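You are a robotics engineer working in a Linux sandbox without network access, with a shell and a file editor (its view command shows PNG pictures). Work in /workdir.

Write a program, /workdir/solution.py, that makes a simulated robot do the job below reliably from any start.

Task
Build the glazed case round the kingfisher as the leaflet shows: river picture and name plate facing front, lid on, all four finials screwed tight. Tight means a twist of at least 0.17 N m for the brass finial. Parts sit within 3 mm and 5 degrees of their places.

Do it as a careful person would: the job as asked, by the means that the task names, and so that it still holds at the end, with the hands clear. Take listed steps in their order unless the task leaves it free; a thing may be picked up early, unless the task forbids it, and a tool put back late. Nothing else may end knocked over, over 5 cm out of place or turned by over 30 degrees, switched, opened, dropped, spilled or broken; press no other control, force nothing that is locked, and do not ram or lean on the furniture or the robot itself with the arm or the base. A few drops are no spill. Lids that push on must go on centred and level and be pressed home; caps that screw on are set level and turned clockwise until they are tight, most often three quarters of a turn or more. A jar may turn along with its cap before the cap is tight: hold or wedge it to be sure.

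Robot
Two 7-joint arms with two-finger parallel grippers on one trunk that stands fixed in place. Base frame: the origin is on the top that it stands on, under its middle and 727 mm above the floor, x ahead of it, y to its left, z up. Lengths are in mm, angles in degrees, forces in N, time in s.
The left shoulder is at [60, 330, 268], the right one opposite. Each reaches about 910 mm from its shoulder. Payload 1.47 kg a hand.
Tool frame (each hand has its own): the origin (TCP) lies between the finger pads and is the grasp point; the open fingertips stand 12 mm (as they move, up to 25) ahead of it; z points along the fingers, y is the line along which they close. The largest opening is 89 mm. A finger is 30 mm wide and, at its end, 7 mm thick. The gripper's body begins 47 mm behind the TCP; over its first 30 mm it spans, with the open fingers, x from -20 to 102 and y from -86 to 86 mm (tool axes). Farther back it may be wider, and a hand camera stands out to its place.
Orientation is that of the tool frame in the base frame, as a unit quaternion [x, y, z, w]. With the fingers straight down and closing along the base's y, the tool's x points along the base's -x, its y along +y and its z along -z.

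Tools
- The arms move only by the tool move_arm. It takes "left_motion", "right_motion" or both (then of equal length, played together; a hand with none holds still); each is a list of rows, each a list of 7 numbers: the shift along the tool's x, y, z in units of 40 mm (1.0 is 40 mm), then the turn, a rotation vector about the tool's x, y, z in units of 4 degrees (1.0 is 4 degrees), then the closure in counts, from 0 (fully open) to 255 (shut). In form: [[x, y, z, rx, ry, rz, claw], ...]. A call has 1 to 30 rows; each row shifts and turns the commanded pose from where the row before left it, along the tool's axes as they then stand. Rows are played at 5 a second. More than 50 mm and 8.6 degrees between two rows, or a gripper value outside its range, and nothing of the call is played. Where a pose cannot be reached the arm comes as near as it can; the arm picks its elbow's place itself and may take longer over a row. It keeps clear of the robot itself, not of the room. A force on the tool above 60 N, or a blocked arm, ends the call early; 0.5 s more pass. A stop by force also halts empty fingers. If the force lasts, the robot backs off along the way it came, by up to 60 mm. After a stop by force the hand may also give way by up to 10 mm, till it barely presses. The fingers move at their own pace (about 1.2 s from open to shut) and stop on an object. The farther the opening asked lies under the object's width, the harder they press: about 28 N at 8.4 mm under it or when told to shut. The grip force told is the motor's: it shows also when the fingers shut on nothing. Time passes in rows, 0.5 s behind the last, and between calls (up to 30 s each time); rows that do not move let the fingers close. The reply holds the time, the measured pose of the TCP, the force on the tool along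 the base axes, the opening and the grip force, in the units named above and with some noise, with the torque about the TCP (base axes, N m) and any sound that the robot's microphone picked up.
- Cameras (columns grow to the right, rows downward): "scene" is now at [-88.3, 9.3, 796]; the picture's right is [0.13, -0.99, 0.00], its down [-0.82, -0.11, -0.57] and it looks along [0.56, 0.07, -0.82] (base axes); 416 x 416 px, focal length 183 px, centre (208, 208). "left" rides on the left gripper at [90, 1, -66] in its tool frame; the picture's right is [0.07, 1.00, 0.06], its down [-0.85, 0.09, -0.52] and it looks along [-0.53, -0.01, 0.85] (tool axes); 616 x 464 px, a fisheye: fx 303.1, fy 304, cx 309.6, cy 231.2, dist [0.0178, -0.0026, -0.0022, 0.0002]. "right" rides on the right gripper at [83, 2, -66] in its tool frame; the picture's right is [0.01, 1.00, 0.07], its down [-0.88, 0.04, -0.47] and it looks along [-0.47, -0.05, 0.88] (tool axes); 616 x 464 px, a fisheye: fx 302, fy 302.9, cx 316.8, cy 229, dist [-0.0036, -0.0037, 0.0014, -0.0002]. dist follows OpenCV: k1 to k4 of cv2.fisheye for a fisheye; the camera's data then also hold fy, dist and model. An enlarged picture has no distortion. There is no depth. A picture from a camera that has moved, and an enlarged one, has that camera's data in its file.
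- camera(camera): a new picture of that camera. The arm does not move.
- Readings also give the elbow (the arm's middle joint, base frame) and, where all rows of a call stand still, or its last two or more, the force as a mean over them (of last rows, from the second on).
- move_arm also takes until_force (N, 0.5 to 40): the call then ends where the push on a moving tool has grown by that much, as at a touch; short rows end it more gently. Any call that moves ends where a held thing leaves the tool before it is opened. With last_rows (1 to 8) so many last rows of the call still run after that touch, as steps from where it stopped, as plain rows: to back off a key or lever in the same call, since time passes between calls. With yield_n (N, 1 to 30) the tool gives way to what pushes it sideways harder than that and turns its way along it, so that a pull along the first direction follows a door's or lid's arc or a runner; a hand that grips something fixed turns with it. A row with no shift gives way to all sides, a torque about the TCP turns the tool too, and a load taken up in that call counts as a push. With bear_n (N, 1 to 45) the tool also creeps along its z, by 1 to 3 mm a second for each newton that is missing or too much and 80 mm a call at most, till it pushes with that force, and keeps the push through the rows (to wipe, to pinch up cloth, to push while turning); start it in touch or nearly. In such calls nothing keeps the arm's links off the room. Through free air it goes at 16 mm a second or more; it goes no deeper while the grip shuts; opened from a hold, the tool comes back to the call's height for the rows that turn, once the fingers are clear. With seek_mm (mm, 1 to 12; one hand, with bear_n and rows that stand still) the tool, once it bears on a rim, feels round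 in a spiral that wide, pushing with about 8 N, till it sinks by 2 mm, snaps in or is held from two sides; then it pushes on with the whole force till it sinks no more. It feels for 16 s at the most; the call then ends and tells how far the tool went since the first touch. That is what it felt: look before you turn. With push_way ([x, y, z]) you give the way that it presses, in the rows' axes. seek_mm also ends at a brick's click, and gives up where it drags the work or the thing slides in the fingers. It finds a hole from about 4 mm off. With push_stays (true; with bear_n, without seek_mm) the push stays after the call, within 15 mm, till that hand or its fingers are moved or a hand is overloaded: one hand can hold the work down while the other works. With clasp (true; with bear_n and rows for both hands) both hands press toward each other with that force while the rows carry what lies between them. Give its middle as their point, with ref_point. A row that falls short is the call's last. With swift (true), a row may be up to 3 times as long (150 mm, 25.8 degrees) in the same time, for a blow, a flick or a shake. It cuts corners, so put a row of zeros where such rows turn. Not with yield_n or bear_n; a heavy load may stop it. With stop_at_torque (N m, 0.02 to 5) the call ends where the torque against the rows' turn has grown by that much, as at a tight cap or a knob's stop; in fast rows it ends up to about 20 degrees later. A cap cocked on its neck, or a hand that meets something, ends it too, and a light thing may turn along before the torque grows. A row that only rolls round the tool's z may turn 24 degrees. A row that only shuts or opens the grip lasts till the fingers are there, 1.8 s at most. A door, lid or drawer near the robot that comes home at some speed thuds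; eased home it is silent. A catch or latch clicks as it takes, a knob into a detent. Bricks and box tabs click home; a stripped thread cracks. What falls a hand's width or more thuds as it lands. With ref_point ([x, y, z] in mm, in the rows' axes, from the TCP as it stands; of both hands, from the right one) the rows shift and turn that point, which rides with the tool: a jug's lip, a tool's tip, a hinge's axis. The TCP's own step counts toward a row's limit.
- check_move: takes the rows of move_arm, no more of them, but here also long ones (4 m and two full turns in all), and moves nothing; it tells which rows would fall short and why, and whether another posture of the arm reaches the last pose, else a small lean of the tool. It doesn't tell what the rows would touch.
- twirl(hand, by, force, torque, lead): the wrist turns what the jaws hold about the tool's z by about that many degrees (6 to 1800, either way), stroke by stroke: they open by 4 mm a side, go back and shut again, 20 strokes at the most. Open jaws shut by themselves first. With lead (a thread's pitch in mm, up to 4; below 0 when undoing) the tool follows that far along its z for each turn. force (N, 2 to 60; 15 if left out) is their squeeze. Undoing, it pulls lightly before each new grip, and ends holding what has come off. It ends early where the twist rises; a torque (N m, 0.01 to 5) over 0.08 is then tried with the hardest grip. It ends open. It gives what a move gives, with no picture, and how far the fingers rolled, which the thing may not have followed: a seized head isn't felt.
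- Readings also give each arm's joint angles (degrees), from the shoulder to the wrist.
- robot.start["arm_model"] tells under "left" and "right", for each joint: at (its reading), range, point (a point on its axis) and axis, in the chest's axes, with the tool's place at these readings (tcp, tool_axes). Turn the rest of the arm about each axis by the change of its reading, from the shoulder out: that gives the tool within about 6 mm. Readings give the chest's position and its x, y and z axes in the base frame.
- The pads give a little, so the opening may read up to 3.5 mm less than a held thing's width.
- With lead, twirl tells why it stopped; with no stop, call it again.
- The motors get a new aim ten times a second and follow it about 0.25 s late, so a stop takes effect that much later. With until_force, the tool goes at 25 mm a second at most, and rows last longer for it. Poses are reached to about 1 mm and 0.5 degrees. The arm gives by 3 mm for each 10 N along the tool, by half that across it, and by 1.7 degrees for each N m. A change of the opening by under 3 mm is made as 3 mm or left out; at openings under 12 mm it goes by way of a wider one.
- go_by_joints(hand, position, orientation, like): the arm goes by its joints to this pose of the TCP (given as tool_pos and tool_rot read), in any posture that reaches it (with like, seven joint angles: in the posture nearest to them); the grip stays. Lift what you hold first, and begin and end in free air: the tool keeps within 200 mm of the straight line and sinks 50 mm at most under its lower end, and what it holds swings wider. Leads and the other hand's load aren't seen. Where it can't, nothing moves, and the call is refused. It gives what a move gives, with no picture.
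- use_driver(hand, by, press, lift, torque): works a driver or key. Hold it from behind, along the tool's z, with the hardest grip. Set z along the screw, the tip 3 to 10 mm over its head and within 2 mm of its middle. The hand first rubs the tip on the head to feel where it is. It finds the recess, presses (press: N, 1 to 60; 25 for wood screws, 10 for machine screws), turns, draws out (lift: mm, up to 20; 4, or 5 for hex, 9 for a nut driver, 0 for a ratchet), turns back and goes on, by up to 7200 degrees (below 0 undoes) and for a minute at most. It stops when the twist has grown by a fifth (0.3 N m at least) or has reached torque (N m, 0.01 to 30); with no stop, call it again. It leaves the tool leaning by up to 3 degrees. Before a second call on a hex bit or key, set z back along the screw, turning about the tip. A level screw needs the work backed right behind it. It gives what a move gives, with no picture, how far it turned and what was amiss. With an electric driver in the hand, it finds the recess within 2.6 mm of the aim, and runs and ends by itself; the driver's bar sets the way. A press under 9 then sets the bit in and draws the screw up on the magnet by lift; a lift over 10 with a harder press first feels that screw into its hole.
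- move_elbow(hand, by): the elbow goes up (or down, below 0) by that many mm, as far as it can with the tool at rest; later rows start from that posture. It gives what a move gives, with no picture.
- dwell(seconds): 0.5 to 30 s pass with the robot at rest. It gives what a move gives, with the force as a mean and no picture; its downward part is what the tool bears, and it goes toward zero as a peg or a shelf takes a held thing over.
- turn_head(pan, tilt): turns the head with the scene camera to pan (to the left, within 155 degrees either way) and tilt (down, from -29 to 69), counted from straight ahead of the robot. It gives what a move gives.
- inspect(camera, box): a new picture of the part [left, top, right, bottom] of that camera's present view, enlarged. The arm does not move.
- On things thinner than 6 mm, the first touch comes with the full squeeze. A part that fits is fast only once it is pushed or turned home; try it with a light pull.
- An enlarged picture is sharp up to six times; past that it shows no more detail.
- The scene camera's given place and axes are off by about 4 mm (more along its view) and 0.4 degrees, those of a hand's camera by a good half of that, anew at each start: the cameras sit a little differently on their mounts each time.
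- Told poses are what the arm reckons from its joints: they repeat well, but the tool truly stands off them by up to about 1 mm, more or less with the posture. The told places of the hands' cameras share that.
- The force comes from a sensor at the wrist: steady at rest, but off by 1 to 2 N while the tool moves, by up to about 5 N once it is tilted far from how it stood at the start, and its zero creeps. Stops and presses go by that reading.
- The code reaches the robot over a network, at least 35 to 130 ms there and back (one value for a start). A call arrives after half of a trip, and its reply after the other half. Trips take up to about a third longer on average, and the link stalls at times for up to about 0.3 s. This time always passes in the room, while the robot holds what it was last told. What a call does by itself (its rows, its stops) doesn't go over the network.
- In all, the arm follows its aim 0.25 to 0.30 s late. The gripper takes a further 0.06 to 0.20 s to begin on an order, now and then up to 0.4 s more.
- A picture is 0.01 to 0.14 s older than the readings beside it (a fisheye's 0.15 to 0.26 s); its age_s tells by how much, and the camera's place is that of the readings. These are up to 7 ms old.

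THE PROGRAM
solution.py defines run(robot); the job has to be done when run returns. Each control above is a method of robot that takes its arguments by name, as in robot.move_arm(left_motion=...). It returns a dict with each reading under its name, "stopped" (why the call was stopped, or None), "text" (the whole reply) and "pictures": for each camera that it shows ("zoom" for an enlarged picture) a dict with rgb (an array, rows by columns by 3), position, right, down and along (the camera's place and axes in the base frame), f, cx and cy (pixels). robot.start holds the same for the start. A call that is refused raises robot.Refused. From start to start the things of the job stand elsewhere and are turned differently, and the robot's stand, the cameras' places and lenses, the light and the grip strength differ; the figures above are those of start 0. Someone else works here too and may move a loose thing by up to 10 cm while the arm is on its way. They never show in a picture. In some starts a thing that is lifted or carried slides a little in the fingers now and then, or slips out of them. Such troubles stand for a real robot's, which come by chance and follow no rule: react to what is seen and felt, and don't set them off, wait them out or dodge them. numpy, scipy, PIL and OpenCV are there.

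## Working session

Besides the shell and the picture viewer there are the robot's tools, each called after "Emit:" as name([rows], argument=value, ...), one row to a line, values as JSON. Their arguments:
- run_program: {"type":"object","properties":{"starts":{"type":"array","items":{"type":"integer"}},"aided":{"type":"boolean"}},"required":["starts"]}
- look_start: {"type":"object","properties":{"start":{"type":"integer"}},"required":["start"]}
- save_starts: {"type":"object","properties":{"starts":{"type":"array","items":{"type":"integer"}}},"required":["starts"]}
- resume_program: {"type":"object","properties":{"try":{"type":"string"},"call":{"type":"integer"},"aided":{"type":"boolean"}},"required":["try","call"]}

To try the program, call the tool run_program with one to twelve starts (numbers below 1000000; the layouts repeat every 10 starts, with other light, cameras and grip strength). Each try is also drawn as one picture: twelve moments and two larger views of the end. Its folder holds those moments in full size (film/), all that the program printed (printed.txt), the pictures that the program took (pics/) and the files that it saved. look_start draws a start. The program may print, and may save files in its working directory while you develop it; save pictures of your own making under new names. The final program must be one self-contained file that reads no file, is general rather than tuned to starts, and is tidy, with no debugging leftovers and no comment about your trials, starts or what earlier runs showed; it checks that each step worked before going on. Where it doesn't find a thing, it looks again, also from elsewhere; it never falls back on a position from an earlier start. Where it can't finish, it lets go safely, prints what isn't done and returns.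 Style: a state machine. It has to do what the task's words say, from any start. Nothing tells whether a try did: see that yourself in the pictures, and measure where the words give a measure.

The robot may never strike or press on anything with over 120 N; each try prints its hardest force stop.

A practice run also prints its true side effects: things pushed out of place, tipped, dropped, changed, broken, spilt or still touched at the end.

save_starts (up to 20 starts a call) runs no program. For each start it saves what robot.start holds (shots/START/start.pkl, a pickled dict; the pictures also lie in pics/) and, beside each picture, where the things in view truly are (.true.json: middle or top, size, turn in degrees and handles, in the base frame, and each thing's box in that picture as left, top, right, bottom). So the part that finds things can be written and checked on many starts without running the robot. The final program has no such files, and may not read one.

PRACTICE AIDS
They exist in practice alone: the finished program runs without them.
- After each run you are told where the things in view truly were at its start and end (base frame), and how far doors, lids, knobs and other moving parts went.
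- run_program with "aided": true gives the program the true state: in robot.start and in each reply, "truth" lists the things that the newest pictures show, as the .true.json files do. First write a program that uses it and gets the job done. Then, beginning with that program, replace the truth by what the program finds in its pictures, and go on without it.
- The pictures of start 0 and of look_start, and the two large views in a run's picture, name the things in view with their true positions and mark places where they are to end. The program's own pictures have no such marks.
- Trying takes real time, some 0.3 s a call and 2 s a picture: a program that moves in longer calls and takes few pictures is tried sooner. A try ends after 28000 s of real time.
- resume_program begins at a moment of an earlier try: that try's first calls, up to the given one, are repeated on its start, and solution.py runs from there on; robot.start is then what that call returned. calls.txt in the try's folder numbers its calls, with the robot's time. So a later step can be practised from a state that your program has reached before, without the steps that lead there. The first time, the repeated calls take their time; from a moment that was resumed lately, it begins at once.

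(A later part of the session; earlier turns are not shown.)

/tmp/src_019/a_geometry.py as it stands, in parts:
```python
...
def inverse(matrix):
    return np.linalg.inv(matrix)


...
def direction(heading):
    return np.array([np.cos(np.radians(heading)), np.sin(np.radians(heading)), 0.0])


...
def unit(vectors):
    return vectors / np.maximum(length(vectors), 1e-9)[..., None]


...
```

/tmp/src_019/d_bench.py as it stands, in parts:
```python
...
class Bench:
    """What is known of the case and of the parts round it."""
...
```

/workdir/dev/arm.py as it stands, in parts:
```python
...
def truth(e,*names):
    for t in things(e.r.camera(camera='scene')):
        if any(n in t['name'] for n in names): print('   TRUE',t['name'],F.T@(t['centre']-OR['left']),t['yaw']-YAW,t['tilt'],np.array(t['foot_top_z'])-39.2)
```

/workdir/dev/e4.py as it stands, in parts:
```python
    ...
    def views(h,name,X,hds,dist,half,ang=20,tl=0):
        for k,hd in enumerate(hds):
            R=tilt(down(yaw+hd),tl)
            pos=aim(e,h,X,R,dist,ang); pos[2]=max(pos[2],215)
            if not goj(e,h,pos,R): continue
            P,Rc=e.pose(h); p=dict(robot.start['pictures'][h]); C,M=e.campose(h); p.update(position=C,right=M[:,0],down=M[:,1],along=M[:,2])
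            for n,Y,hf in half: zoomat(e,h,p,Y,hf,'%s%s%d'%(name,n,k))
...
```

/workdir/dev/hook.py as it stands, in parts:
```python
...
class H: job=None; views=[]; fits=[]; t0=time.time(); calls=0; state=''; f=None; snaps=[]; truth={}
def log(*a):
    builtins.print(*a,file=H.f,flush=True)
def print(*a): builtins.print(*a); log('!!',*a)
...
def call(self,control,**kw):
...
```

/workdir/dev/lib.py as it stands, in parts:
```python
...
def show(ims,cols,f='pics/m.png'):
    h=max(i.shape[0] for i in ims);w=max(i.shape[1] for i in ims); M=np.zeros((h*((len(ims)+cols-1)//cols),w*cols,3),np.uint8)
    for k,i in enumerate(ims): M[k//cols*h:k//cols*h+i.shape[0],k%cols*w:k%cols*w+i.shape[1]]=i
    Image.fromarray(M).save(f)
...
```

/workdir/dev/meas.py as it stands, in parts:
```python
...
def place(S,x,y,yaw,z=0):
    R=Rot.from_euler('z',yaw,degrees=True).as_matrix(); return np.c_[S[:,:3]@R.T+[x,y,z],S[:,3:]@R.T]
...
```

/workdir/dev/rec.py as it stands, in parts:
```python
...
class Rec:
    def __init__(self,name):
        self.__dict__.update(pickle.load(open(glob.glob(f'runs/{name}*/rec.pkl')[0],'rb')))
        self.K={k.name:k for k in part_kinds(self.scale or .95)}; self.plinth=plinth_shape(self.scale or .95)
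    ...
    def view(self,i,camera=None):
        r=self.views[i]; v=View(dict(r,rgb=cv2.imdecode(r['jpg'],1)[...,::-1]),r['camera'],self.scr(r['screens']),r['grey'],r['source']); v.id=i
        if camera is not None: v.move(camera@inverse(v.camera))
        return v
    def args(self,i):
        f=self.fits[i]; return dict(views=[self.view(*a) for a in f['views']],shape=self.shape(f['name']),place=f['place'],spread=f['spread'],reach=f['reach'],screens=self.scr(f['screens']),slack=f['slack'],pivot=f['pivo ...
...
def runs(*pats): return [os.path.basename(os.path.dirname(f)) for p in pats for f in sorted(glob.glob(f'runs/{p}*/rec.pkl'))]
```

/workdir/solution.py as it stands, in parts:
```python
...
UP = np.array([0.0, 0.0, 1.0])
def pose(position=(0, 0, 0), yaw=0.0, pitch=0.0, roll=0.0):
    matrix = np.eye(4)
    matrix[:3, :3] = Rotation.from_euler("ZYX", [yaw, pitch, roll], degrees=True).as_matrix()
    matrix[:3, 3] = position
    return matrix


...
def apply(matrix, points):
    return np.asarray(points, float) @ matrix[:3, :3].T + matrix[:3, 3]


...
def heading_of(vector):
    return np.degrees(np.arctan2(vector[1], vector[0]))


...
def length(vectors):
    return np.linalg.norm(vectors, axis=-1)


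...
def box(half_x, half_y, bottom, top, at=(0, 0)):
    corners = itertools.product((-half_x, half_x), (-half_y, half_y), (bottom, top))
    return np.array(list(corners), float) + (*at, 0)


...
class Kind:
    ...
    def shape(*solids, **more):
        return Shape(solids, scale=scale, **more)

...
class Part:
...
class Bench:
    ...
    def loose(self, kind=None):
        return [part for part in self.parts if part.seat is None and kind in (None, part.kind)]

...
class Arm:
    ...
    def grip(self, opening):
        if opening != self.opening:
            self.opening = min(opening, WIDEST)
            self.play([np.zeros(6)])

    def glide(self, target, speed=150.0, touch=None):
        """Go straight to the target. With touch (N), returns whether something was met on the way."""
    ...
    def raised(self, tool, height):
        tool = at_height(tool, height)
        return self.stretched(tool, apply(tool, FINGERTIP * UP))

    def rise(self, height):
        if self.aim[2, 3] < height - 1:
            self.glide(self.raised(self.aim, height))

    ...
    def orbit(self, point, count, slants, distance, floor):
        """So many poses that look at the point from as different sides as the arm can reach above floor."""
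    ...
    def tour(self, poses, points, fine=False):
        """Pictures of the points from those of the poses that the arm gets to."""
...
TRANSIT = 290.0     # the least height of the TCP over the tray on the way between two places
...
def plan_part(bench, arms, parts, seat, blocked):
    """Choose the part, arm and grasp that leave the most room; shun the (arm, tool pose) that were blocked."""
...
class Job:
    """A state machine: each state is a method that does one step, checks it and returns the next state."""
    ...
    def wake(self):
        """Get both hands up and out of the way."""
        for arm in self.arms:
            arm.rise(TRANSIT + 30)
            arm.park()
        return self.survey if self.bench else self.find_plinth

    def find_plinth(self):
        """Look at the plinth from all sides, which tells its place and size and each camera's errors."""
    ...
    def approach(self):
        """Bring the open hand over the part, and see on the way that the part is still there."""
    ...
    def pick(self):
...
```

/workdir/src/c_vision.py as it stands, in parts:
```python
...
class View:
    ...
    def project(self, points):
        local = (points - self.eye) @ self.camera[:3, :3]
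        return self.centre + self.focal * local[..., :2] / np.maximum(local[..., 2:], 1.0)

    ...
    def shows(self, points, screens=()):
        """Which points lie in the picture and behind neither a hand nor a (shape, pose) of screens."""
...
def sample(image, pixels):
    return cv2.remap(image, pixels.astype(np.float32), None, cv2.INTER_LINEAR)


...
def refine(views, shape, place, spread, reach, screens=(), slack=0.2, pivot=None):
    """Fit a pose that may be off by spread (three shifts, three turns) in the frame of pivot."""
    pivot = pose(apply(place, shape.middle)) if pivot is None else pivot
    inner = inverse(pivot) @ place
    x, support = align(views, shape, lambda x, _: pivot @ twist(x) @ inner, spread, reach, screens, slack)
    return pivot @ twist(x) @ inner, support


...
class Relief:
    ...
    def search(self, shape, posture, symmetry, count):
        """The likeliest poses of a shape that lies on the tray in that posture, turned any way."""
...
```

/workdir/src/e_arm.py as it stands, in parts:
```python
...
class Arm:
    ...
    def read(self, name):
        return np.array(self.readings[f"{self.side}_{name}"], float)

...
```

Emit:
run_program(starts=[42], aided=true)

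```text
start 42: the program ran to its end; ended at 147 s after 88 calls; force stops 0; side effects: none; picture: runs/020_start42/film.png
truly, at the start (base frame, mm): case plinth middle [535.0, -4.0, 88.0], turned 54.0 degrees; grooved pillar middle [451.0, -179.0, 64.0], turned -118.0 degrees; grooved pillar middle [418.0, -217.0, 64.0], turned 58.0 degrees; grooved pillar middle [422.0, -136.0, 64.0], turned 148.0 degrees; grooved pillar middle [386.0, -184.0, 64.0], turned 119.0 degrees; painted backdrop middle [343.0, -106.0, 66.0], turned 54.0 degrees; narrow pane middle [257.0, -222.0, 66.0], turned 54.0 degrees; narrow pane middle [317.0, -266.0, 66.0], turned 54.0 degrees; wide pane middle [264.0, -94.0, 66.0], turned 54.0 degrees; kingfisher middle [684.0, 100.0, 63.0], turned 54.0 degrees; reed tuft middle [736.0, 171.0, 53.0], turned 17.0 degrees; river pebble middle [775.0, 224.0, 20.0], turned 2.0 degrees; kingfisher name plate middle [385.0, -311.0, 19.0], turned -126.0 degrees; case lid middle [581.0, 275.0, 24.0], turned 54.0 degrees; brass finial middle [628.0, 126.0, 14.0], turned -109.0 degrees; brass finial middle [659.0, 172.0, 14.0], turned -97.0 degrees
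truly, at the end (base frame, mm): case plinth middle [535.0, -4.0, 88.0], turned 54.0 degrees; grooved pillar middle [451.0, -179.0, 64.0], turned -118.0 degrees; grooved pillar middle [418.0, -217.0, 64.0], turned 58.0 degrees; grooved pillar middle [422.0, -136.0, 64.0], turned 148.0 degrees; grooved pillar middle [386.0, -184.0, 64.0], turned 119.0 degrees; painted backdrop middle [343.0, -106.0, 66.0], turned 54.0 degrees; narrow pane middle [257.0, -222.0, 66.0], turned 54.0 degrees; narrow pane middle [317.0, -266.0, 66.0], turned 54.0 degrees; wide pane middle [264.0, -94.0, 66.0], turned 54.0 degrees; kingfisher middle [684.0, 100.0, 63.0], turned 54.0 degrees; reed tuft middle [736.0, 171.0, 53.0], turned 17.0 degrees; river pebble middle [775.0, 224.0, 20.0], turned 2.0 degrees; kingfisher name plate middle [385.0, -311.0, 19.0], turned -126.0 degrees; case lid middle [581.0, 275.0, 24.0], turned 54.0 degrees; brass finial middle [628.0, 126.0, 14.0], turned -109.0 degrees; brass finial middle [659.0, 172.0, 14.0], turned -97.0 degrees
plate 25
[ 13.1 -11.8   0.  118.1  47.7  80.7  55.7] [ 47.4 -24.1   0.  139.6  -4.7  17.7  75. ] gap 11.5
  50 [ -0.2  -0.3 -50.2] [ 0.2  0.3 -0.3] [1.9 0.  0. ] None
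  20 [ -0.3  -0.3 -19.7] [ 0.2  0.3 -0.3] [ 2.   0.2 -0.1] None
  0 [-0.3  0.  -0.3] [ 0.2  0.3 -0.3] [ 1.7 -0.3 -0.4] None
  w 5.7 None
  w 64.8 None
reed 27
[ 12.9 -11.1   0.  118.6  47.8  80.   54.6] [ 47.5 -25.4   0.  139.8  -4.6  18.8 -15.1] gap 3.9
  50 [ -0.5   0.  -50. ] [ 0.2 -0.3  0. ] [ 2.   0.1 -0.4] None
  20 [ -0.2   0.1 -19.5] [ 0.2 -0.3  0. ] [ 1.7  0.  -0.1] None
  0 [-0.4  0.1 -0.3] [ 0.2 -0.3  0. ] [2.1 0.5 0. ] None
  w 13.5 None
  w 25.5 None
pillar 21
[ 16.5 -14.2   0.  118.3  47.9  79.7  59.5] [ 48.2 -38.    0.  140.2  -3.9  30.9 -15.6] gap 36.9
  50 [ -0.3   0.2 -49.8] [ 0.5 -0.  -0.8] [ 1.8 -0.1 -0.2] None
  20 [ -0.5   0.  -19.6] [ 0.5 -0.  -0.8] [ 2.2  0.3 -0.1] None
  0 [-0.5  0.5  0.2] [ 0.5 -0.  -0.8] [1.6 0.1 0.1] None
  w 21.6 None
  w 32.7 None
peb180 58
[ 10.   14.   -8.1 114.   73.4 112.8  78.2] [ 31.8   5.1   0.  153.3 -29.9 -71.  -49.4] gap 2.0
  50 [ -0.4  -0.3 -49.9] [-0.5  0.2 -0. ] [ 3.4  0.7 -0.5] None
  20 [ -0.    0.2 -20. ] [-0.5  0.3 -0.1] [ 3.3  1.1 -0.5] None
  0 [ 0.   0.1 -0.5] [-0.5  0.3 -0.1] [ 3.5  0.7 -0.6] None
  w 34.5 None
  w 45.6 None
peb138 31
[ 10.  -15.8  -2.4 134.4  72.8  76.3  73.7] [ 24.8 -10.3   0.  129.7  80.7  61.9 -13.5] gap 2.0
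  50 [ -0.4   0.3 -49.8] [-0.2 -0.4  0.1] [3.2 1.2 0. ] None
  20 [ -0.   -0.1 -20.1] [-0.2 -0.4  0.1] [2.9 1.6 0.3] None
  0 [-0.5 -0.5  0. ] [-0.2 -0.4  0.1] [2.6 1.5 0.3] None
  w 34.5 None
  w 45.6 None
```

```bash
cd /workdir && cat > dev/x_drop.py <<'E'
NAMES={'kingfisher name plate':'name plate','river pebble':'pebble','reed tuft':'reed tuft','kingfisher':'kingfisher','grooved pillar':'pillar','painted backdrop':'backdrop','wide pane':'wide pane','narrow pane':'narrow pane','case lid':'lid','brass finial':'finial'}
def shoot(J,tag,slant,distance,middle):
    b=J.bench; trays=sorted(b.trays,key=lambda t:-t[1,3])+[b.case@pose((0,50*b.scale,0))]*middle
    for k,(arm,tray) in enumerate(zip(J.arms+J.arms[:1],trays)):
        H.state='%s%d'%(tag,k); log(H.state,time.time()-H.t0)
        arm.tour(arm.orbit(apply(tray,40*UP),4,[slant],distance,b.floor+235),apply(tray,box(130,140,0,90)),True)
def xrun(J):
    rng=np.random.default_rng(int(abs(J.readings['pictures']['left']['position'][0])*100))
    J.wake(); J.find_plinth(); b=J.bench; K={k.name:k for k in b.kinds}
    shoot(J,'first',22,370,0)
    for c,t in H.truth.values():
        if t['name'] in NAMES:
            k=K[NAMES[t['name']]]; P=pose(t['centre'],t['yaw'])@pose(-k.shape.middle); P[2,3]=b.floor+k.rest
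            if all(length((q.place-P)[:3,3])>8 for q in b.parts):
                b.parts.append(Part(k,P))
                if k.stand: b.stands.append((k.stand,pose((*P[:2,3],b.floor),heading_of(b.case[:,0]))))
    for k in b.kinds: k.tints={}
    for n in ['name plate','pebble','reed tuft','kingfisher','pillar','finial','finial','narrow pane']:
        try:
            J.plan=plan_part(b,J.arms,b.loose(K[n]),K[n].seats[0],[]); J.plan.part.place=J.plan.home; a=J.plan.arm
            J.approach(); J.pick(); h=rng.uniform(10,130); log('drop',n,h)
            a.glide(a.raised(a.aim,a.aim[2,3]+h)); a.grip(J.plan.opening); a.call('dwell',seconds=1)
        except Setback as e: log('!!',n,e)
        if J.plan.part in b.parts: b.parts.remove(J.plan.part)
        a.rise(TRANSIT)
    J.wake(); shoot(J,'after',22,370,1)
Job.run=xrun
E
(cat src/*.py; echo SCREW=0; cat dev/hook.py dev/x_drop.py) > solution.py; python -c "import solution"
```

```text
(no output)
```

Emit:
run_program(starts=[46,52,57,58], aided=true)

```text
start 46: the program ran to its end; ended at 395 s after 428 calls; force stops 0; side effects: halcyon bird on the floor; halcyon reeds on the floor; picture: runs/021_start46/film.png
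truly, at the start (base frame, mm): case plinth middle [442.0, -10.0, 89.0], turned 39.0 degrees; grooved pillar middle [346.0, -169.0, 65.0], turned -145.0 degrees; grooved pillar middle [285.0, -215.0, 65.0], turned 55.0 degrees; grooved pillar middle [300.0, -129.0, 65.0], turned -116.0 degrees; grooved pillar middle [255.0, -148.0, 65.0], turned -37.0 degrees; painted backdrop middle [232.0, -61.0, 67.0], turned 39.0 degrees; narrow pane middle [120.0, -152.0, 67.0], turned 39.0 degrees; narrow pane middle [167.0, -210.0, 67.0], turned 39.0 degrees; wide pane middle [159.0, -30.0, 67.0], turned 39.0 degrees; kingfisher middle [612.0, 55.0, 64.0], turned 39.0 degrees; reed tuft middle [680.0, 111.0, 54.0], turned 41.0 degrees; river pebble middle [731.0, 152.0, 21.0], turned 66.0 degrees; kingfisher name plate middle [223.0, -270.0, 20.0], turned -141.0 degrees; case lid middle [555.0, 249.0, 25.0], turned 39.0 degrees; brass finial middle [564.0, 86.0, 15.0], turned 76.0 degrees; brass finial middle [612.0, 120.0, 15.0], turned -55.0 degrees
truly, at the end (base frame, mm): case plinth middle [442.0, -10.0, 89.0], turned 39.0 degrees; grooved pillar middle [348.0, -168.0, 65.0], turned -144.0 degrees; grooved pillar middle [285.0, -215.0, 65.0], turned 55.0 degrees; grooved pillar middle [300.0, -129.0, 65.0], turned -116.0 degrees; grooved pillar middle [255.0, -148.0, 65.0], turned -37.0 degrees; painted backdrop middle [231.0, -60.0, 67.0], turned 39.0 degrees; narrow pane middle [119.0, -144.0, 26.0], turned -13.0 degrees; narrow pane middle [167.0, -209.0, 67.0], turned 39.0 degrees; wide pane middle [158.0, -29.0, 67.0], turned 39.0 degrees; kingfisher middle [1065.0, -4.0, -716.0], turned -117.0 degrees; reed tuft middle [775.0, -24.0, -719.0], turned 102.0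 degrees; river pebble middle [731.0, 152.0, 21.0], turned 52.0 degrees; kingfisher name plate middle [223.0, -270.0, 20.0], turned -140.0 degrees; case lid middle [555.0, 249.0, 25.0], turned 39.0 degrees; brass finial middle [564.0, 86.0, 15.0], turned 82.0 degrees; brass finial middle [612.0, 119.0, 15.0], turned -55.0 degrees
sim 395 real 576

start 52: the program ran to its end; ended at 418 s after 426 calls; force stops 0; side effects: halcyon reeds on the floor; picture: runs/021_start52/film.png
truly, at the start (base frame, mm): case plinth middle [535.0, -4.0, 88.0], turned 54.0 degrees; grooved pillar middle [451.0, -179.0, 64.0], turned -118.0 degrees; grooved pillar middle [418.0, -217.0, 64.0], turned 58.0 degrees; grooved pillar middle [422.0, -136.0, 64.0], turned 148.0 degrees; grooved pillar middle [386.0, -184.0, 64.0], turned 119.0 degrees; painted backdrop middle [343.0, -106.0, 66.0], turned 54.0 degrees; narrow pane middle [257.0, -222.0, 66.0], turned 54.0 degrees; narrow pane middle [317.0, -266.0, 66.0], turned 54.0 degrees; wide pane middle [264.0, -94.0, 66.0], turned 54.0 degrees; kingfisher middle [684.0, 100.0, 63.0], turned 54.0 degrees; reed tuft middle [736.0, 171.0, 53.0], turned 17.0 degrees; river pebble middle [775.0, 224.0, 20.0], turned 2.0 degrees; kingfisher name plate middle [385.0, -311.0, 19.0], turned -126.0 degrees; case lid middle [581.0, 275.0, 24.0], turned 54.0 degrees; brass finial middle [628.0, 126.0, 14.0], turned -109.0 degrees; brass finial middle [659.0, 172.0, 14.0], turned -97.0 degrees
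truly, at the end (base frame, mm): case plinth middle [535.0, -4.0, 88.0], turned 54.0 degrees; grooved pillar middle [451.0, -179.0, 64.0], turned -118.0 degrees; grooved pillar middle [418.0, -217.0, 64.0], turned 58.0 degrees; grooved pillar middle [423.0, -135.0, 64.0], turned 147.0 degrees; grooved pillar middle [386.0, -184.0, 64.0], turned 119.0 degrees; painted backdrop middle [342.0, -106.0, 66.0], turned 54.0 degrees; narrow pane middle [256.0, -222.0, 66.0], turned 54.0 degrees; narrow pane middle [319.0, -267.0, 66.0], turned 53.0 degrees; wide pane middle [264.0, -94.0, 66.0], turned 54.0 degrees; kingfisher middle [740.0, 97.0, 10.0], turned 33.0 degrees; reed tuft middle [1616.0, 231.0, -720.0], turned 116.0 degrees; river pebble middle [775.0, 224.0, 20.0], turned 3.0 degrees; kingfisher name plate middle [386.0, -312.0, 19.0], turned -126.0 degrees; case lid middle [581.0, 275.0, 24.0], turned 54.0 degrees; brass finial middle [572.0, 127.0, 14.0], turned -113.0 degrees; brass finial middle [659.0, 173.0, 14.0], turned -84.0 degrees
sim 418 real 612

start 57: the program ran to its end; ended at 410 s after 412 calls; force stops 0; side effects: halcyon stone on the floor; picture: runs/021_start57/film.png
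truly, at the start (base frame, mm): case plinth middle [445.0, 30.0, 90.0], turned 44.0 degrees; grooved pillar middle [356.0, -125.0, 67.0], turned -136.0 degrees; grooved pillar middle [331.0, -162.0, 67.0], turned 99.0 degrees; grooved pillar middle [310.0, -99.0, 67.0], turned -125.0 degrees; grooved pillar middle [271.0, -124.0, 67.0], turned 16.0 degrees; painted backdrop middle [240.0, -39.0, 68.0], turned 44.0 degrees; narrow pane middle [138.0, -140.0, 68.0], turned 44.0 degrees; narrow pane middle [190.0, -193.0, 68.0], turned 44.0 degrees; wide pane middle [165.0, -16.0, 68.0], turned 44.0 degrees; kingfisher middle [608.0, 109.0, 65.0], turned 44.0 degrees; reed tuft middle [671.0, 170.0, 55.0], turned 32.0 degrees; river pebble middle [718.0, 216.0, 23.0], turned 31.0 degrees; kingfisher name plate middle [250.0, -248.0, 22.0], turned -136.0 degrees; case lid middle [535.0, 296.0, 26.0], turned 44.0 degrees; brass finial middle [559.0, 163.0, 17.0], turned 159.0 degrees; brass finial middle [602.0, 188.0, 17.0], turned -10.0 degrees
truly, at the end (base frame, mm): case plinth middle [445.0, 30.0, 90.0], turned 44.0 degrees; grooved pillar middle [356.0, -125.0, 67.0], turned -136.0 degrees; grooved pillar middle [331.0, -162.0, 67.0], turned 99.0 degrees; grooved pillar middle [310.0, -99.0, 67.0], turned -125.0 degrees; grooved pillar middle [270.0, -124.0, 67.0], turned 18.0 degrees; painted backdrop middle [240.0, -38.0, 68.0], turned 44.0 degrees; narrow pane middle [147.0, -129.0, 68.0], turned 44.0 degrees; narrow pane middle [189.0, -193.0, 68.0], turned 44.0 degrees; wide pane middle [165.0, -15.0, 68.0], turned 44.0 degrees; kingfisher middle [601.0, 137.0, 18.0], turned 127.0 degrees; reed tuft middle [617.0, 150.0, 11.0], turned 98.0 degrees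; river pebble middle [955.0, -151.0, -710.0], turned -56.0 degrees; kingfisher name plate middle [251.0, -247.0, 22.0], turned -136.0 degrees; case lid middle [535.0, 296.0, 26.0], turned 44.0 degrees; brass finial middle [559.0, 163.0, 17.0], turned 159.0 degrees; brass finial middle [601.0, 189.0, 17.0], turned -13.0 degrees
sim 410 real 600

start 58: the program ran to its end; ended at 405 s after 423 calls; force stops 0; side effects: none; picture: runs/021_start58/film.png
truly, at the start (base frame, mm): case plinth middle [466.0, 7.0, 87.0], turned 47.0 degrees; grooved pillar middle [386.0, -151.0, 64.0], turned -133.0 degrees; grooved pillar middle [335.0, -218.0, 64.0], turned -47.0 degrees; grooved pillar middle [342.0, -111.0, 64.0], turned -133.0 degrees; grooved pillar middle [301.0, -179.0, 64.0], turned -87.0 degrees; painted backdrop middle [266.0, -73.0, 66.0], turned 47.0 degrees; narrow pane middle [169.0, -178.0, 66.0], turned 47.0 degrees; narrow pane middle [224.0, -228.0, 66.0], turned 47.0 degrees; wide pane middle [190.0, -53.0, 66.0], turned 47.0 degrees; kingfisher middle [623.0, 95.0, 63.0], turned 42.0 degrees; reed tuft middle [683.0, 159.0, 53.0], turned 3.0 degrees; river pebble middle [726.0, 207.0, 20.0], turned -99.0 degrees; kingfisher name plate middle [287.0, -280.0, 20.0], turned -133.0 degrees; case lid middle [540.0, 277.0, 24.0], turned 47.0 degrees; brass finial middle [569.0, 120.0, 14.0], turned 23.0 degrees; brass finial middle [601.0, 190.0, 14.0], turned -118.0 degrees
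truly, at the end (base frame, mm): case plinth middle [466.0, 7.0, 87.0], turned 47.0 degrees; grooved pillar middle [386.0, -151.0, 64.0], turned -133.0 degrees; grooved pillar middle [335.0, -218.0, 64.0], turned -47.0 degrees; grooved pillar middle [342.0, -111.0, 64.0], turned -133.0 degrees; grooved pillar middle [301.0, -179.0, 64.0], turned -87.0 degrees; painted backdrop middle [266.0, -73.0, 66.0], turned 47.0 degrees; narrow pane middle [169.0, -178.0, 66.0], turned 47.0 degrees; narrow pane middle [207.0, -312.0, 3.0], turned 51.0 degrees; wide pane middle [190.0, -53.0, 66.0], turned 47.0 degrees; kingfisher middle [665.0, 78.0, 11.0], turned -46.0 degrees; reed tuft middle [688.0, 212.0, 9.0], turned 155.0 degrees; river pebble middle [726.0, 207.0, 20.0], turned -116.0 degrees; kingfisher name plate middle [291.0, -282.0, 19.0], turned -133.0 degrees; case lid middle [540.0, 277.0, 24.0], turned 47.0 degrees; brass finial middle [569.0, 120.0, 14.0], turned 5.0 degrees; brass finial middle [600.0, 191.0, 14.0], turned -94.0 degrees
sim 405 real 597
```

```bash
cd /workdir && cat > /tmp/a.py <<'E'
exec(open('dev/rec.py').read())
ims=[]
for name in runs('021'):
    R=Rec(name); print(name,[l.strip()[:50] for l in open(f'runs/{name}/log.txt') if l.startswith(('drop','!!'))])
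    T={}
    for v in R.views:
        if v['state'].startswith('after'):
            for t in v['truth'] or []: T[(t['name'],tuple(t['centre']))]=t
    print('  ',[(t['name'],t['centre'],t['yaw'],t['tilt']) for t in T.values() if t['tilt']>2])
    i=[i for i,v in enumerate(R.views) if v['state']=='after0'][1]
    ims.append(cv2.resize(cv2.imdecode(R.views[i]['jpg'],1)[...,::-1],(900,900),interpolation=cv2.INTER_AREA))
show(ims[2:],2)
E
python /tmp/a.py
```

```text
021_start46 ['drop name plate 90.38800458501338', 'drop pebble 87.04415289294799', 'drop reed tuft 35.1701914108051', 'drop kingfisher 35.24938034831071', 'drop pillar 13.969580774583527', 'drop finial 72.2999781476817', 'drop finial 31.41803557432947', 'drop narrow pane 74.04366266382111', '!! sim 395 real 576']
   [('painted backdrop', [231.0, -60.0, 67.0], 39.0, 4), ('narrow pane', [119.0, -144.0, 26.0], -13.0, 90), ('narrow pane', [167.0, -209.0, 67.0], 39.0, 3), ('wide pane', [158.0, -29.0, 67.0], 39.0, 5), ('kingfisher', [1065.0, -4.0, -716.0], -117.0, 87), ('reed tuft', [775.0, -24.0, -719.0], 102.0, 89)]
021_start52 ['drop name plate 106.76210775099831', 'drop pebble 83.78406844275284', 'drop reed tuft 22.2923201518762', 'drop kingfisher 46.322790106584904', 'drop pillar 102.01971519514777', 'drop finial 24.94054837251732', '!! finial the finial is not where it was', 'drop narrow pane 31.80495685273126', '!! sim 418 real 612']
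   [('painted backdrop', [342.0, -106.0, 66.0], 54.0, 3), ('narrow pane', [256.0, -222.0, 66.0], 54.0, 3), ('wide pane', [264.0, -94.0, 66.0], 54.0, 3), ('kingfisher', [740.0, 97.0, 10.0], 33.0, 96), ('reed tuft', [1616.0, 231.0, -720.0], 116.0, 89)]
021_start57 ['drop name plate 15.796823419266865', 'drop pebble 64.55407030454829', 'drop reed tuft 77.71066652924799', 'drop kingfisher 74.38980471470767', 'drop pillar 50.2854944260572', '!! finial the hand met something on its way to the', '!! finial the hand met something on its way to the', 'drop narrow pane 39.440458266614655', '!! sim 410 real 600']
   [('painted backdrop', [240.0, -38.0, 68.0], 44.0, 5), ('narrow pane', [147.0, -129.0, 68.0], 44.0, 5), ('narrow pane', [189.0, -193.0, 68.0], 44.0, 3), ('wide pane', [165.0, -15.0, 68.0], 44.0, 3), ('kingfisher', [601.0, 137.0, 18.0], 127.0, 76), ('reed tuft', [617.0, 150.0, 11.0], 98.0, 89), ('river pebble', [955.0, -151.0, -710.0], -56.0, 180)]
021_start58 ['drop name plate 80.0187829073771', 'drop pebble 26.825847469846064', 'drop reed tuft 111.53366009288574', 'drop kingfisher 123.86160821292545', 'drop pillar 111.43542564291053', 'drop finial 65.59841638474043', 'drop finial 86.86054932787077', 'drop narrow pane 104.3116081359852', '!! sim 405 real 597']
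   [('painted backdrop', [266.0, -73.0, 66.0], 47.0, 3), ('narrow pane', [169.0, -178.0, 66.0], 47.0, 3), ('narrow pane', [207.0, -312.0, 3.0], 51.0, 90), ('wide pane', [190.0, -53.0, 66.0], 47.0, 3), ('kingfisher', [665.0, 78.0, 11.0], -46.0, 86), ('reed tuft', [688.0, 212.0, 9.0], 155.0, 89), ('kingfisher name plate', [291.0, -282.0, 19.0], -133.0, 28)]
```

View /workdir/pics/m.png

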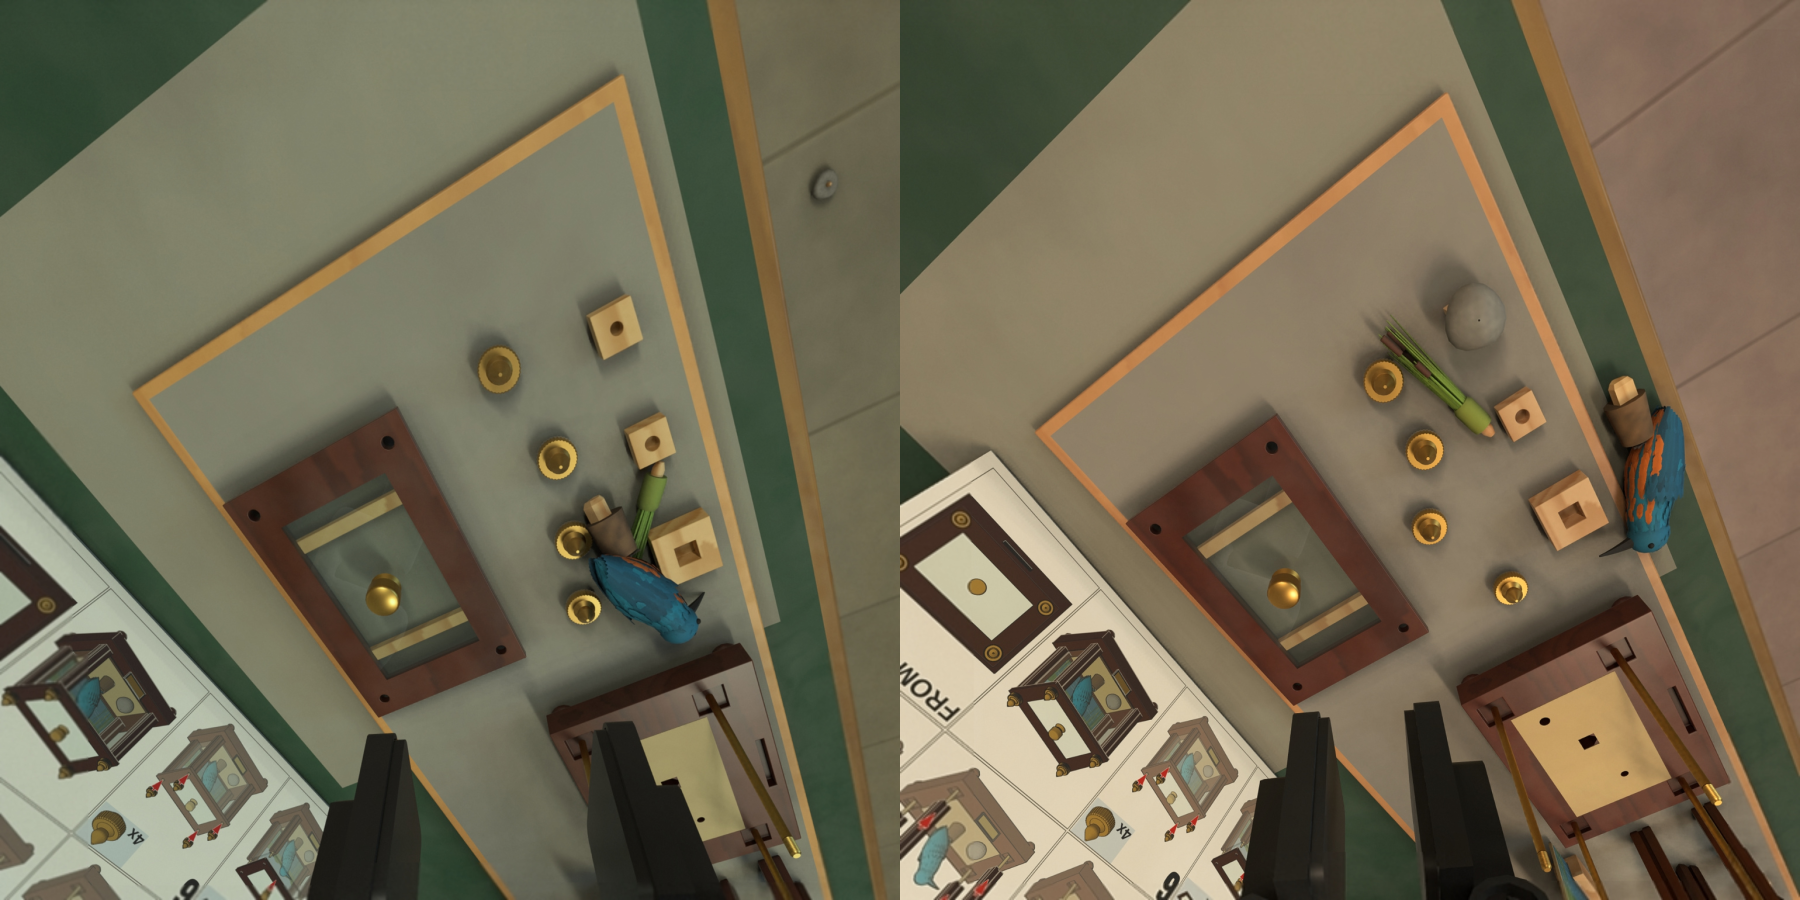

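```bash
cd /workdir && cat >> dev/rec.py <<'E'
def bench_of(R):
    t=[t for c,t in R.truth if t['name']=='case plinth'][0]
    m=re.search(r'scale \S+ \[(.*?)\]',open(R.dir+'/log.txt').read())
    return Bench(pose([float(x) for x in m[1].split()],t['yaw']),R.scale)
def things(R,ids):
    T={(t['name'],tuple(t['centre'])):t for i in ids for t in R.views[i]['truth'] or []}; out=[]
    for t in T.values():
        if t['name'] in NAMES and all(length(np.subtract(t['centre'],u['centre']))>6 for u in out): out.append(dict(t,kind=NAMES[t['name']]))
    return out
def ids_of(R,state): return [i for i,v in enumerate(R.views) if v['state']==state]
E
sed -i "s|^        self.__dict__.update(pickle|        self.dir=glob.glob(f'runs/{name}*')[0]; self.__dict__.update(pickle|; 1a import re" dev/rec.py
cat > /tmp/a.py <<'E'
exec(open('dev/rec.py').read())
ims=[]
for name in runs('021'):
    R=Rec(name); B=bench_of(R); ids=ids_of(R,'first1'); V=[R.view(i) for i in ids]; k=B.kinds[0]
    t=[t for t in things(R,ids) if t['kind']=='name plate'][0]
    P,q=refine(V,k.shape,pose(t['centre'],t['yaw'])@pose(-k.shape.middle),(2,2,2,1,1,2),4); print(q,[round(v.grain,4) for v in V])
    for v in V:
        e=unit(apply(inverse(P),v.eye)-k.shape.middle); side=np.sign(e[1])
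        x,z=np.meshgrid(np.linspace(-1.1,1.1,330)*-side,np.linspace(1.1,-.1,180)); G=np.dstack([x,0*x+side,z])*k.shape.high
        im=np.clip(sample(v.image,v.project(apply(P,G)))*350,0,255).astype(np.uint8); cv2.putText(im,'%.2f'%e[1],(5,20),0,.6,(255,255,255)); ims.append(im)
show(ims,4)
E
python /tmp/a.py
```

```text
0.7319053568479247 [np.float32(0.0114), np.float32(0.0102), np.float32(0.0107), np.float32(0.0109)]
0.7236776037348681 [np.float32(0.0067), np.float32(0.0062), np.float32(0.007), np.float32(0.006)]
0.7911337053802084 [np.float32(0.0088), np.float32(0.0086), np.float32(0.0087), np.float32(0.0089)]
0.7928318595751245 [np.float32(0.0084), np.float32(0.0083), np.float32(0.0089), np.float32(0.0083)]
```

View /workdir/pics/m.png

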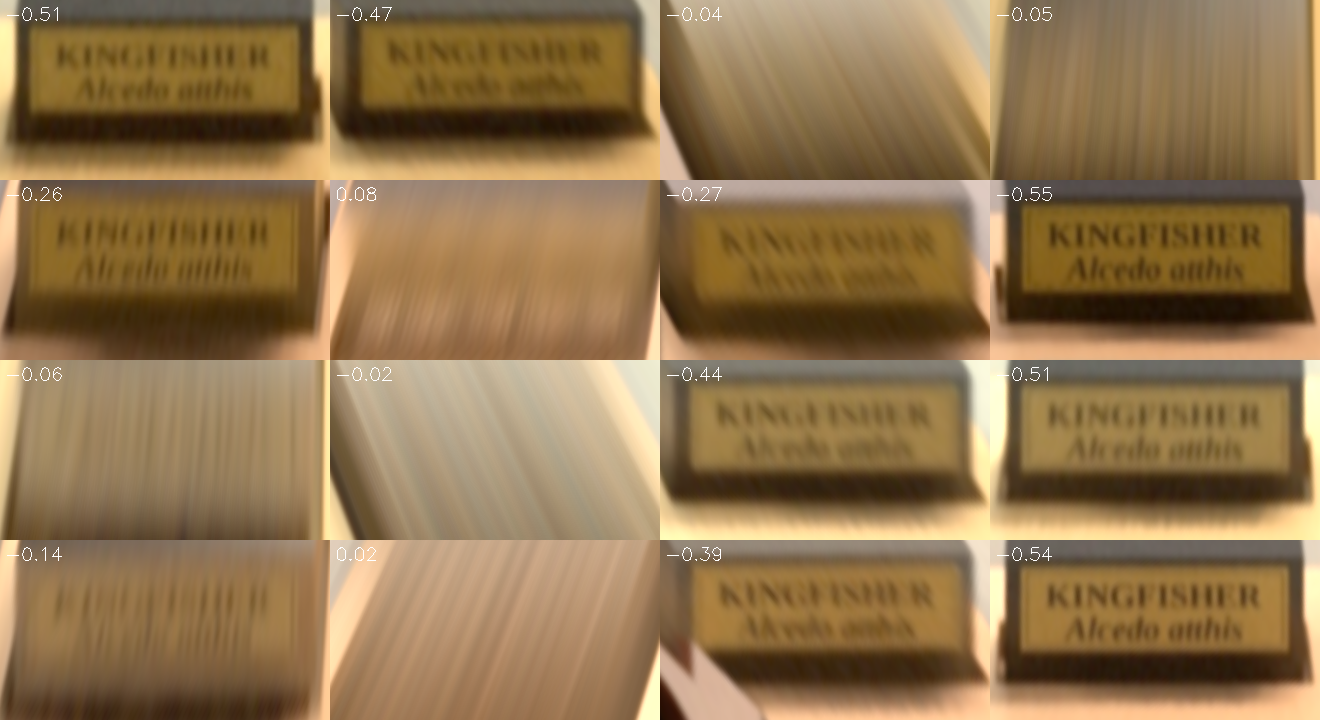

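```bash
cd /workdir && cat > /tmp/a.py <<'E'
exec(open('dev/rec.py').read())
def rip(view,shape,place,screens):
    points=apply(place,np.dstack(np.meshgrid(np.linspace(-.7,.7,60),[-1],[.68,.72,.76],indexing='ij')).reshape(60,3,3).transpose(2,0,1)*shape.high)
    facing=-unit(apply(inverse(place),view.eye)-shape.middle)[1]
    sh=view.shows(points[1],screens)
    if facing<.2 or sh.sum()<20: return None
    lv=sample(view.image,view.project(points[:,sh])).mean((0,2))
    return facing,np.median(np.abs(lv[4:]+lv[:-4]-2*lv[2:-2]))/view.grain,view.focal/length(view.eye-place[:3,3])
F=[];Bk=[]
for name in runs('021'):
    R=Rec(name); B=bench_of(R); ids=ids_of(R,'first1'); V=[R.view(i) for i in ids]; k=B.kinds[0]
    t=[t for t in things(R,ids) if t['kind']=='name plate'][0]
    P,q=refine(V,k.shape,pose(t['centre'],t['yaw'])@pose(-k.shape.middle),(2,2,2,1,1,2),4)
    F+=[rip(v,k.shape,P,[]) for v in V]
for name in runs('018','019'):
    R=Rec(name)
    for i,f in enumerate(R.fits):
        if f['name']=='name plate' and f['q']>.75:
            a=R.args(i); P=f['Q']
            if f['state']=='approach':
                t=[t for c,t in R.truth if 'plate' in t['name']][0]
                if P[:3,0]@direction(t['yaw'])<0: P=P@pose(yaw=180)
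            for v in a['views']: F.append(rip(v,a['shape'],P,a['screens'])); Bk.append(rip(v,a['shape'],P@pose(yaw=180),a['screens']))
for L in F,Bk: print(' '.join('%.2f/%.2f/%.1f'%x for x in sorted([x for x in L if x],key=lambda x:x[1])))
E
python /tmp/a.py
```

```text
0.47/3.24/2.2 0.27/4.86/2.8 0.71/5.00/5.9 0.44/5.23/2.1 0.51/5.94/2.4 0.39/6.19/2.5 0.60/7.28/5.9 0.30/7.45/2.0 0.51/8.56/2.2 0.26/10.90/3.2 0.55/11.34/3.0 0.28/11.91/4.5 0.54/12.11/2.6 0.77/20.67/4.7
0.63/0.09/1.7 0.44/0.14/1.7 0.59/0.17/2.0 0.66/0.20/1.9 0.52/0.21/1.5 0.52/0.22/1.7 0.63/0.23/4.5 0.94/0.24/2.5 0.43/0.24/1.6 0.61/0.24/1.9 0.54/0.26/1.6 0.52/0.26/1.7 0.56/0.30/1.5 0.77/0.30/1.4 0.56/0.32/2.5 0.59/0.33/5.2 0.66/0.33/4.2 0.95/0.35/2.8 0.76/0.35/1.5 0.55/0.35/1.4 0.44/0.37/3.0 0.61/0.37/4.2 0.95/0.39/2.0 0.46/0.40/2.9 0.45/0.40/3.2 0.93/0.40/2.9 0.54/0.41/3.7 0.46/0.42/6.0 0.46/0.42/1.7 0.94/0.44/3.1 0.39/0.44/1.1 0.38/0.45/1.1 0.43/0.45/2.7 0.53/0.46/3.2 0.96/0.49/3.2 0.52/0.50/4.5 0.91/0.50/6.1 0.92/0.53/6.6 0.75/0.54/1.5 0.55/0.56/2.3 0.76/0.56/3.2 0.95/0.56/5.2 0.54/0.56/2.5 0.52/0.58/2.2 0.74/0.58/1.5 0.41/0.60/3.4 0.47/0.61/3.8 0.41/0.64/1.3 0.95/0.64/3.4 0.92/0.65/6.5 0.89/0.67/6.3 0.52/0.69/2.9 0.77/0.69/2.4 0.75/0.78/2.9 0.74/0.78/2.7
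```

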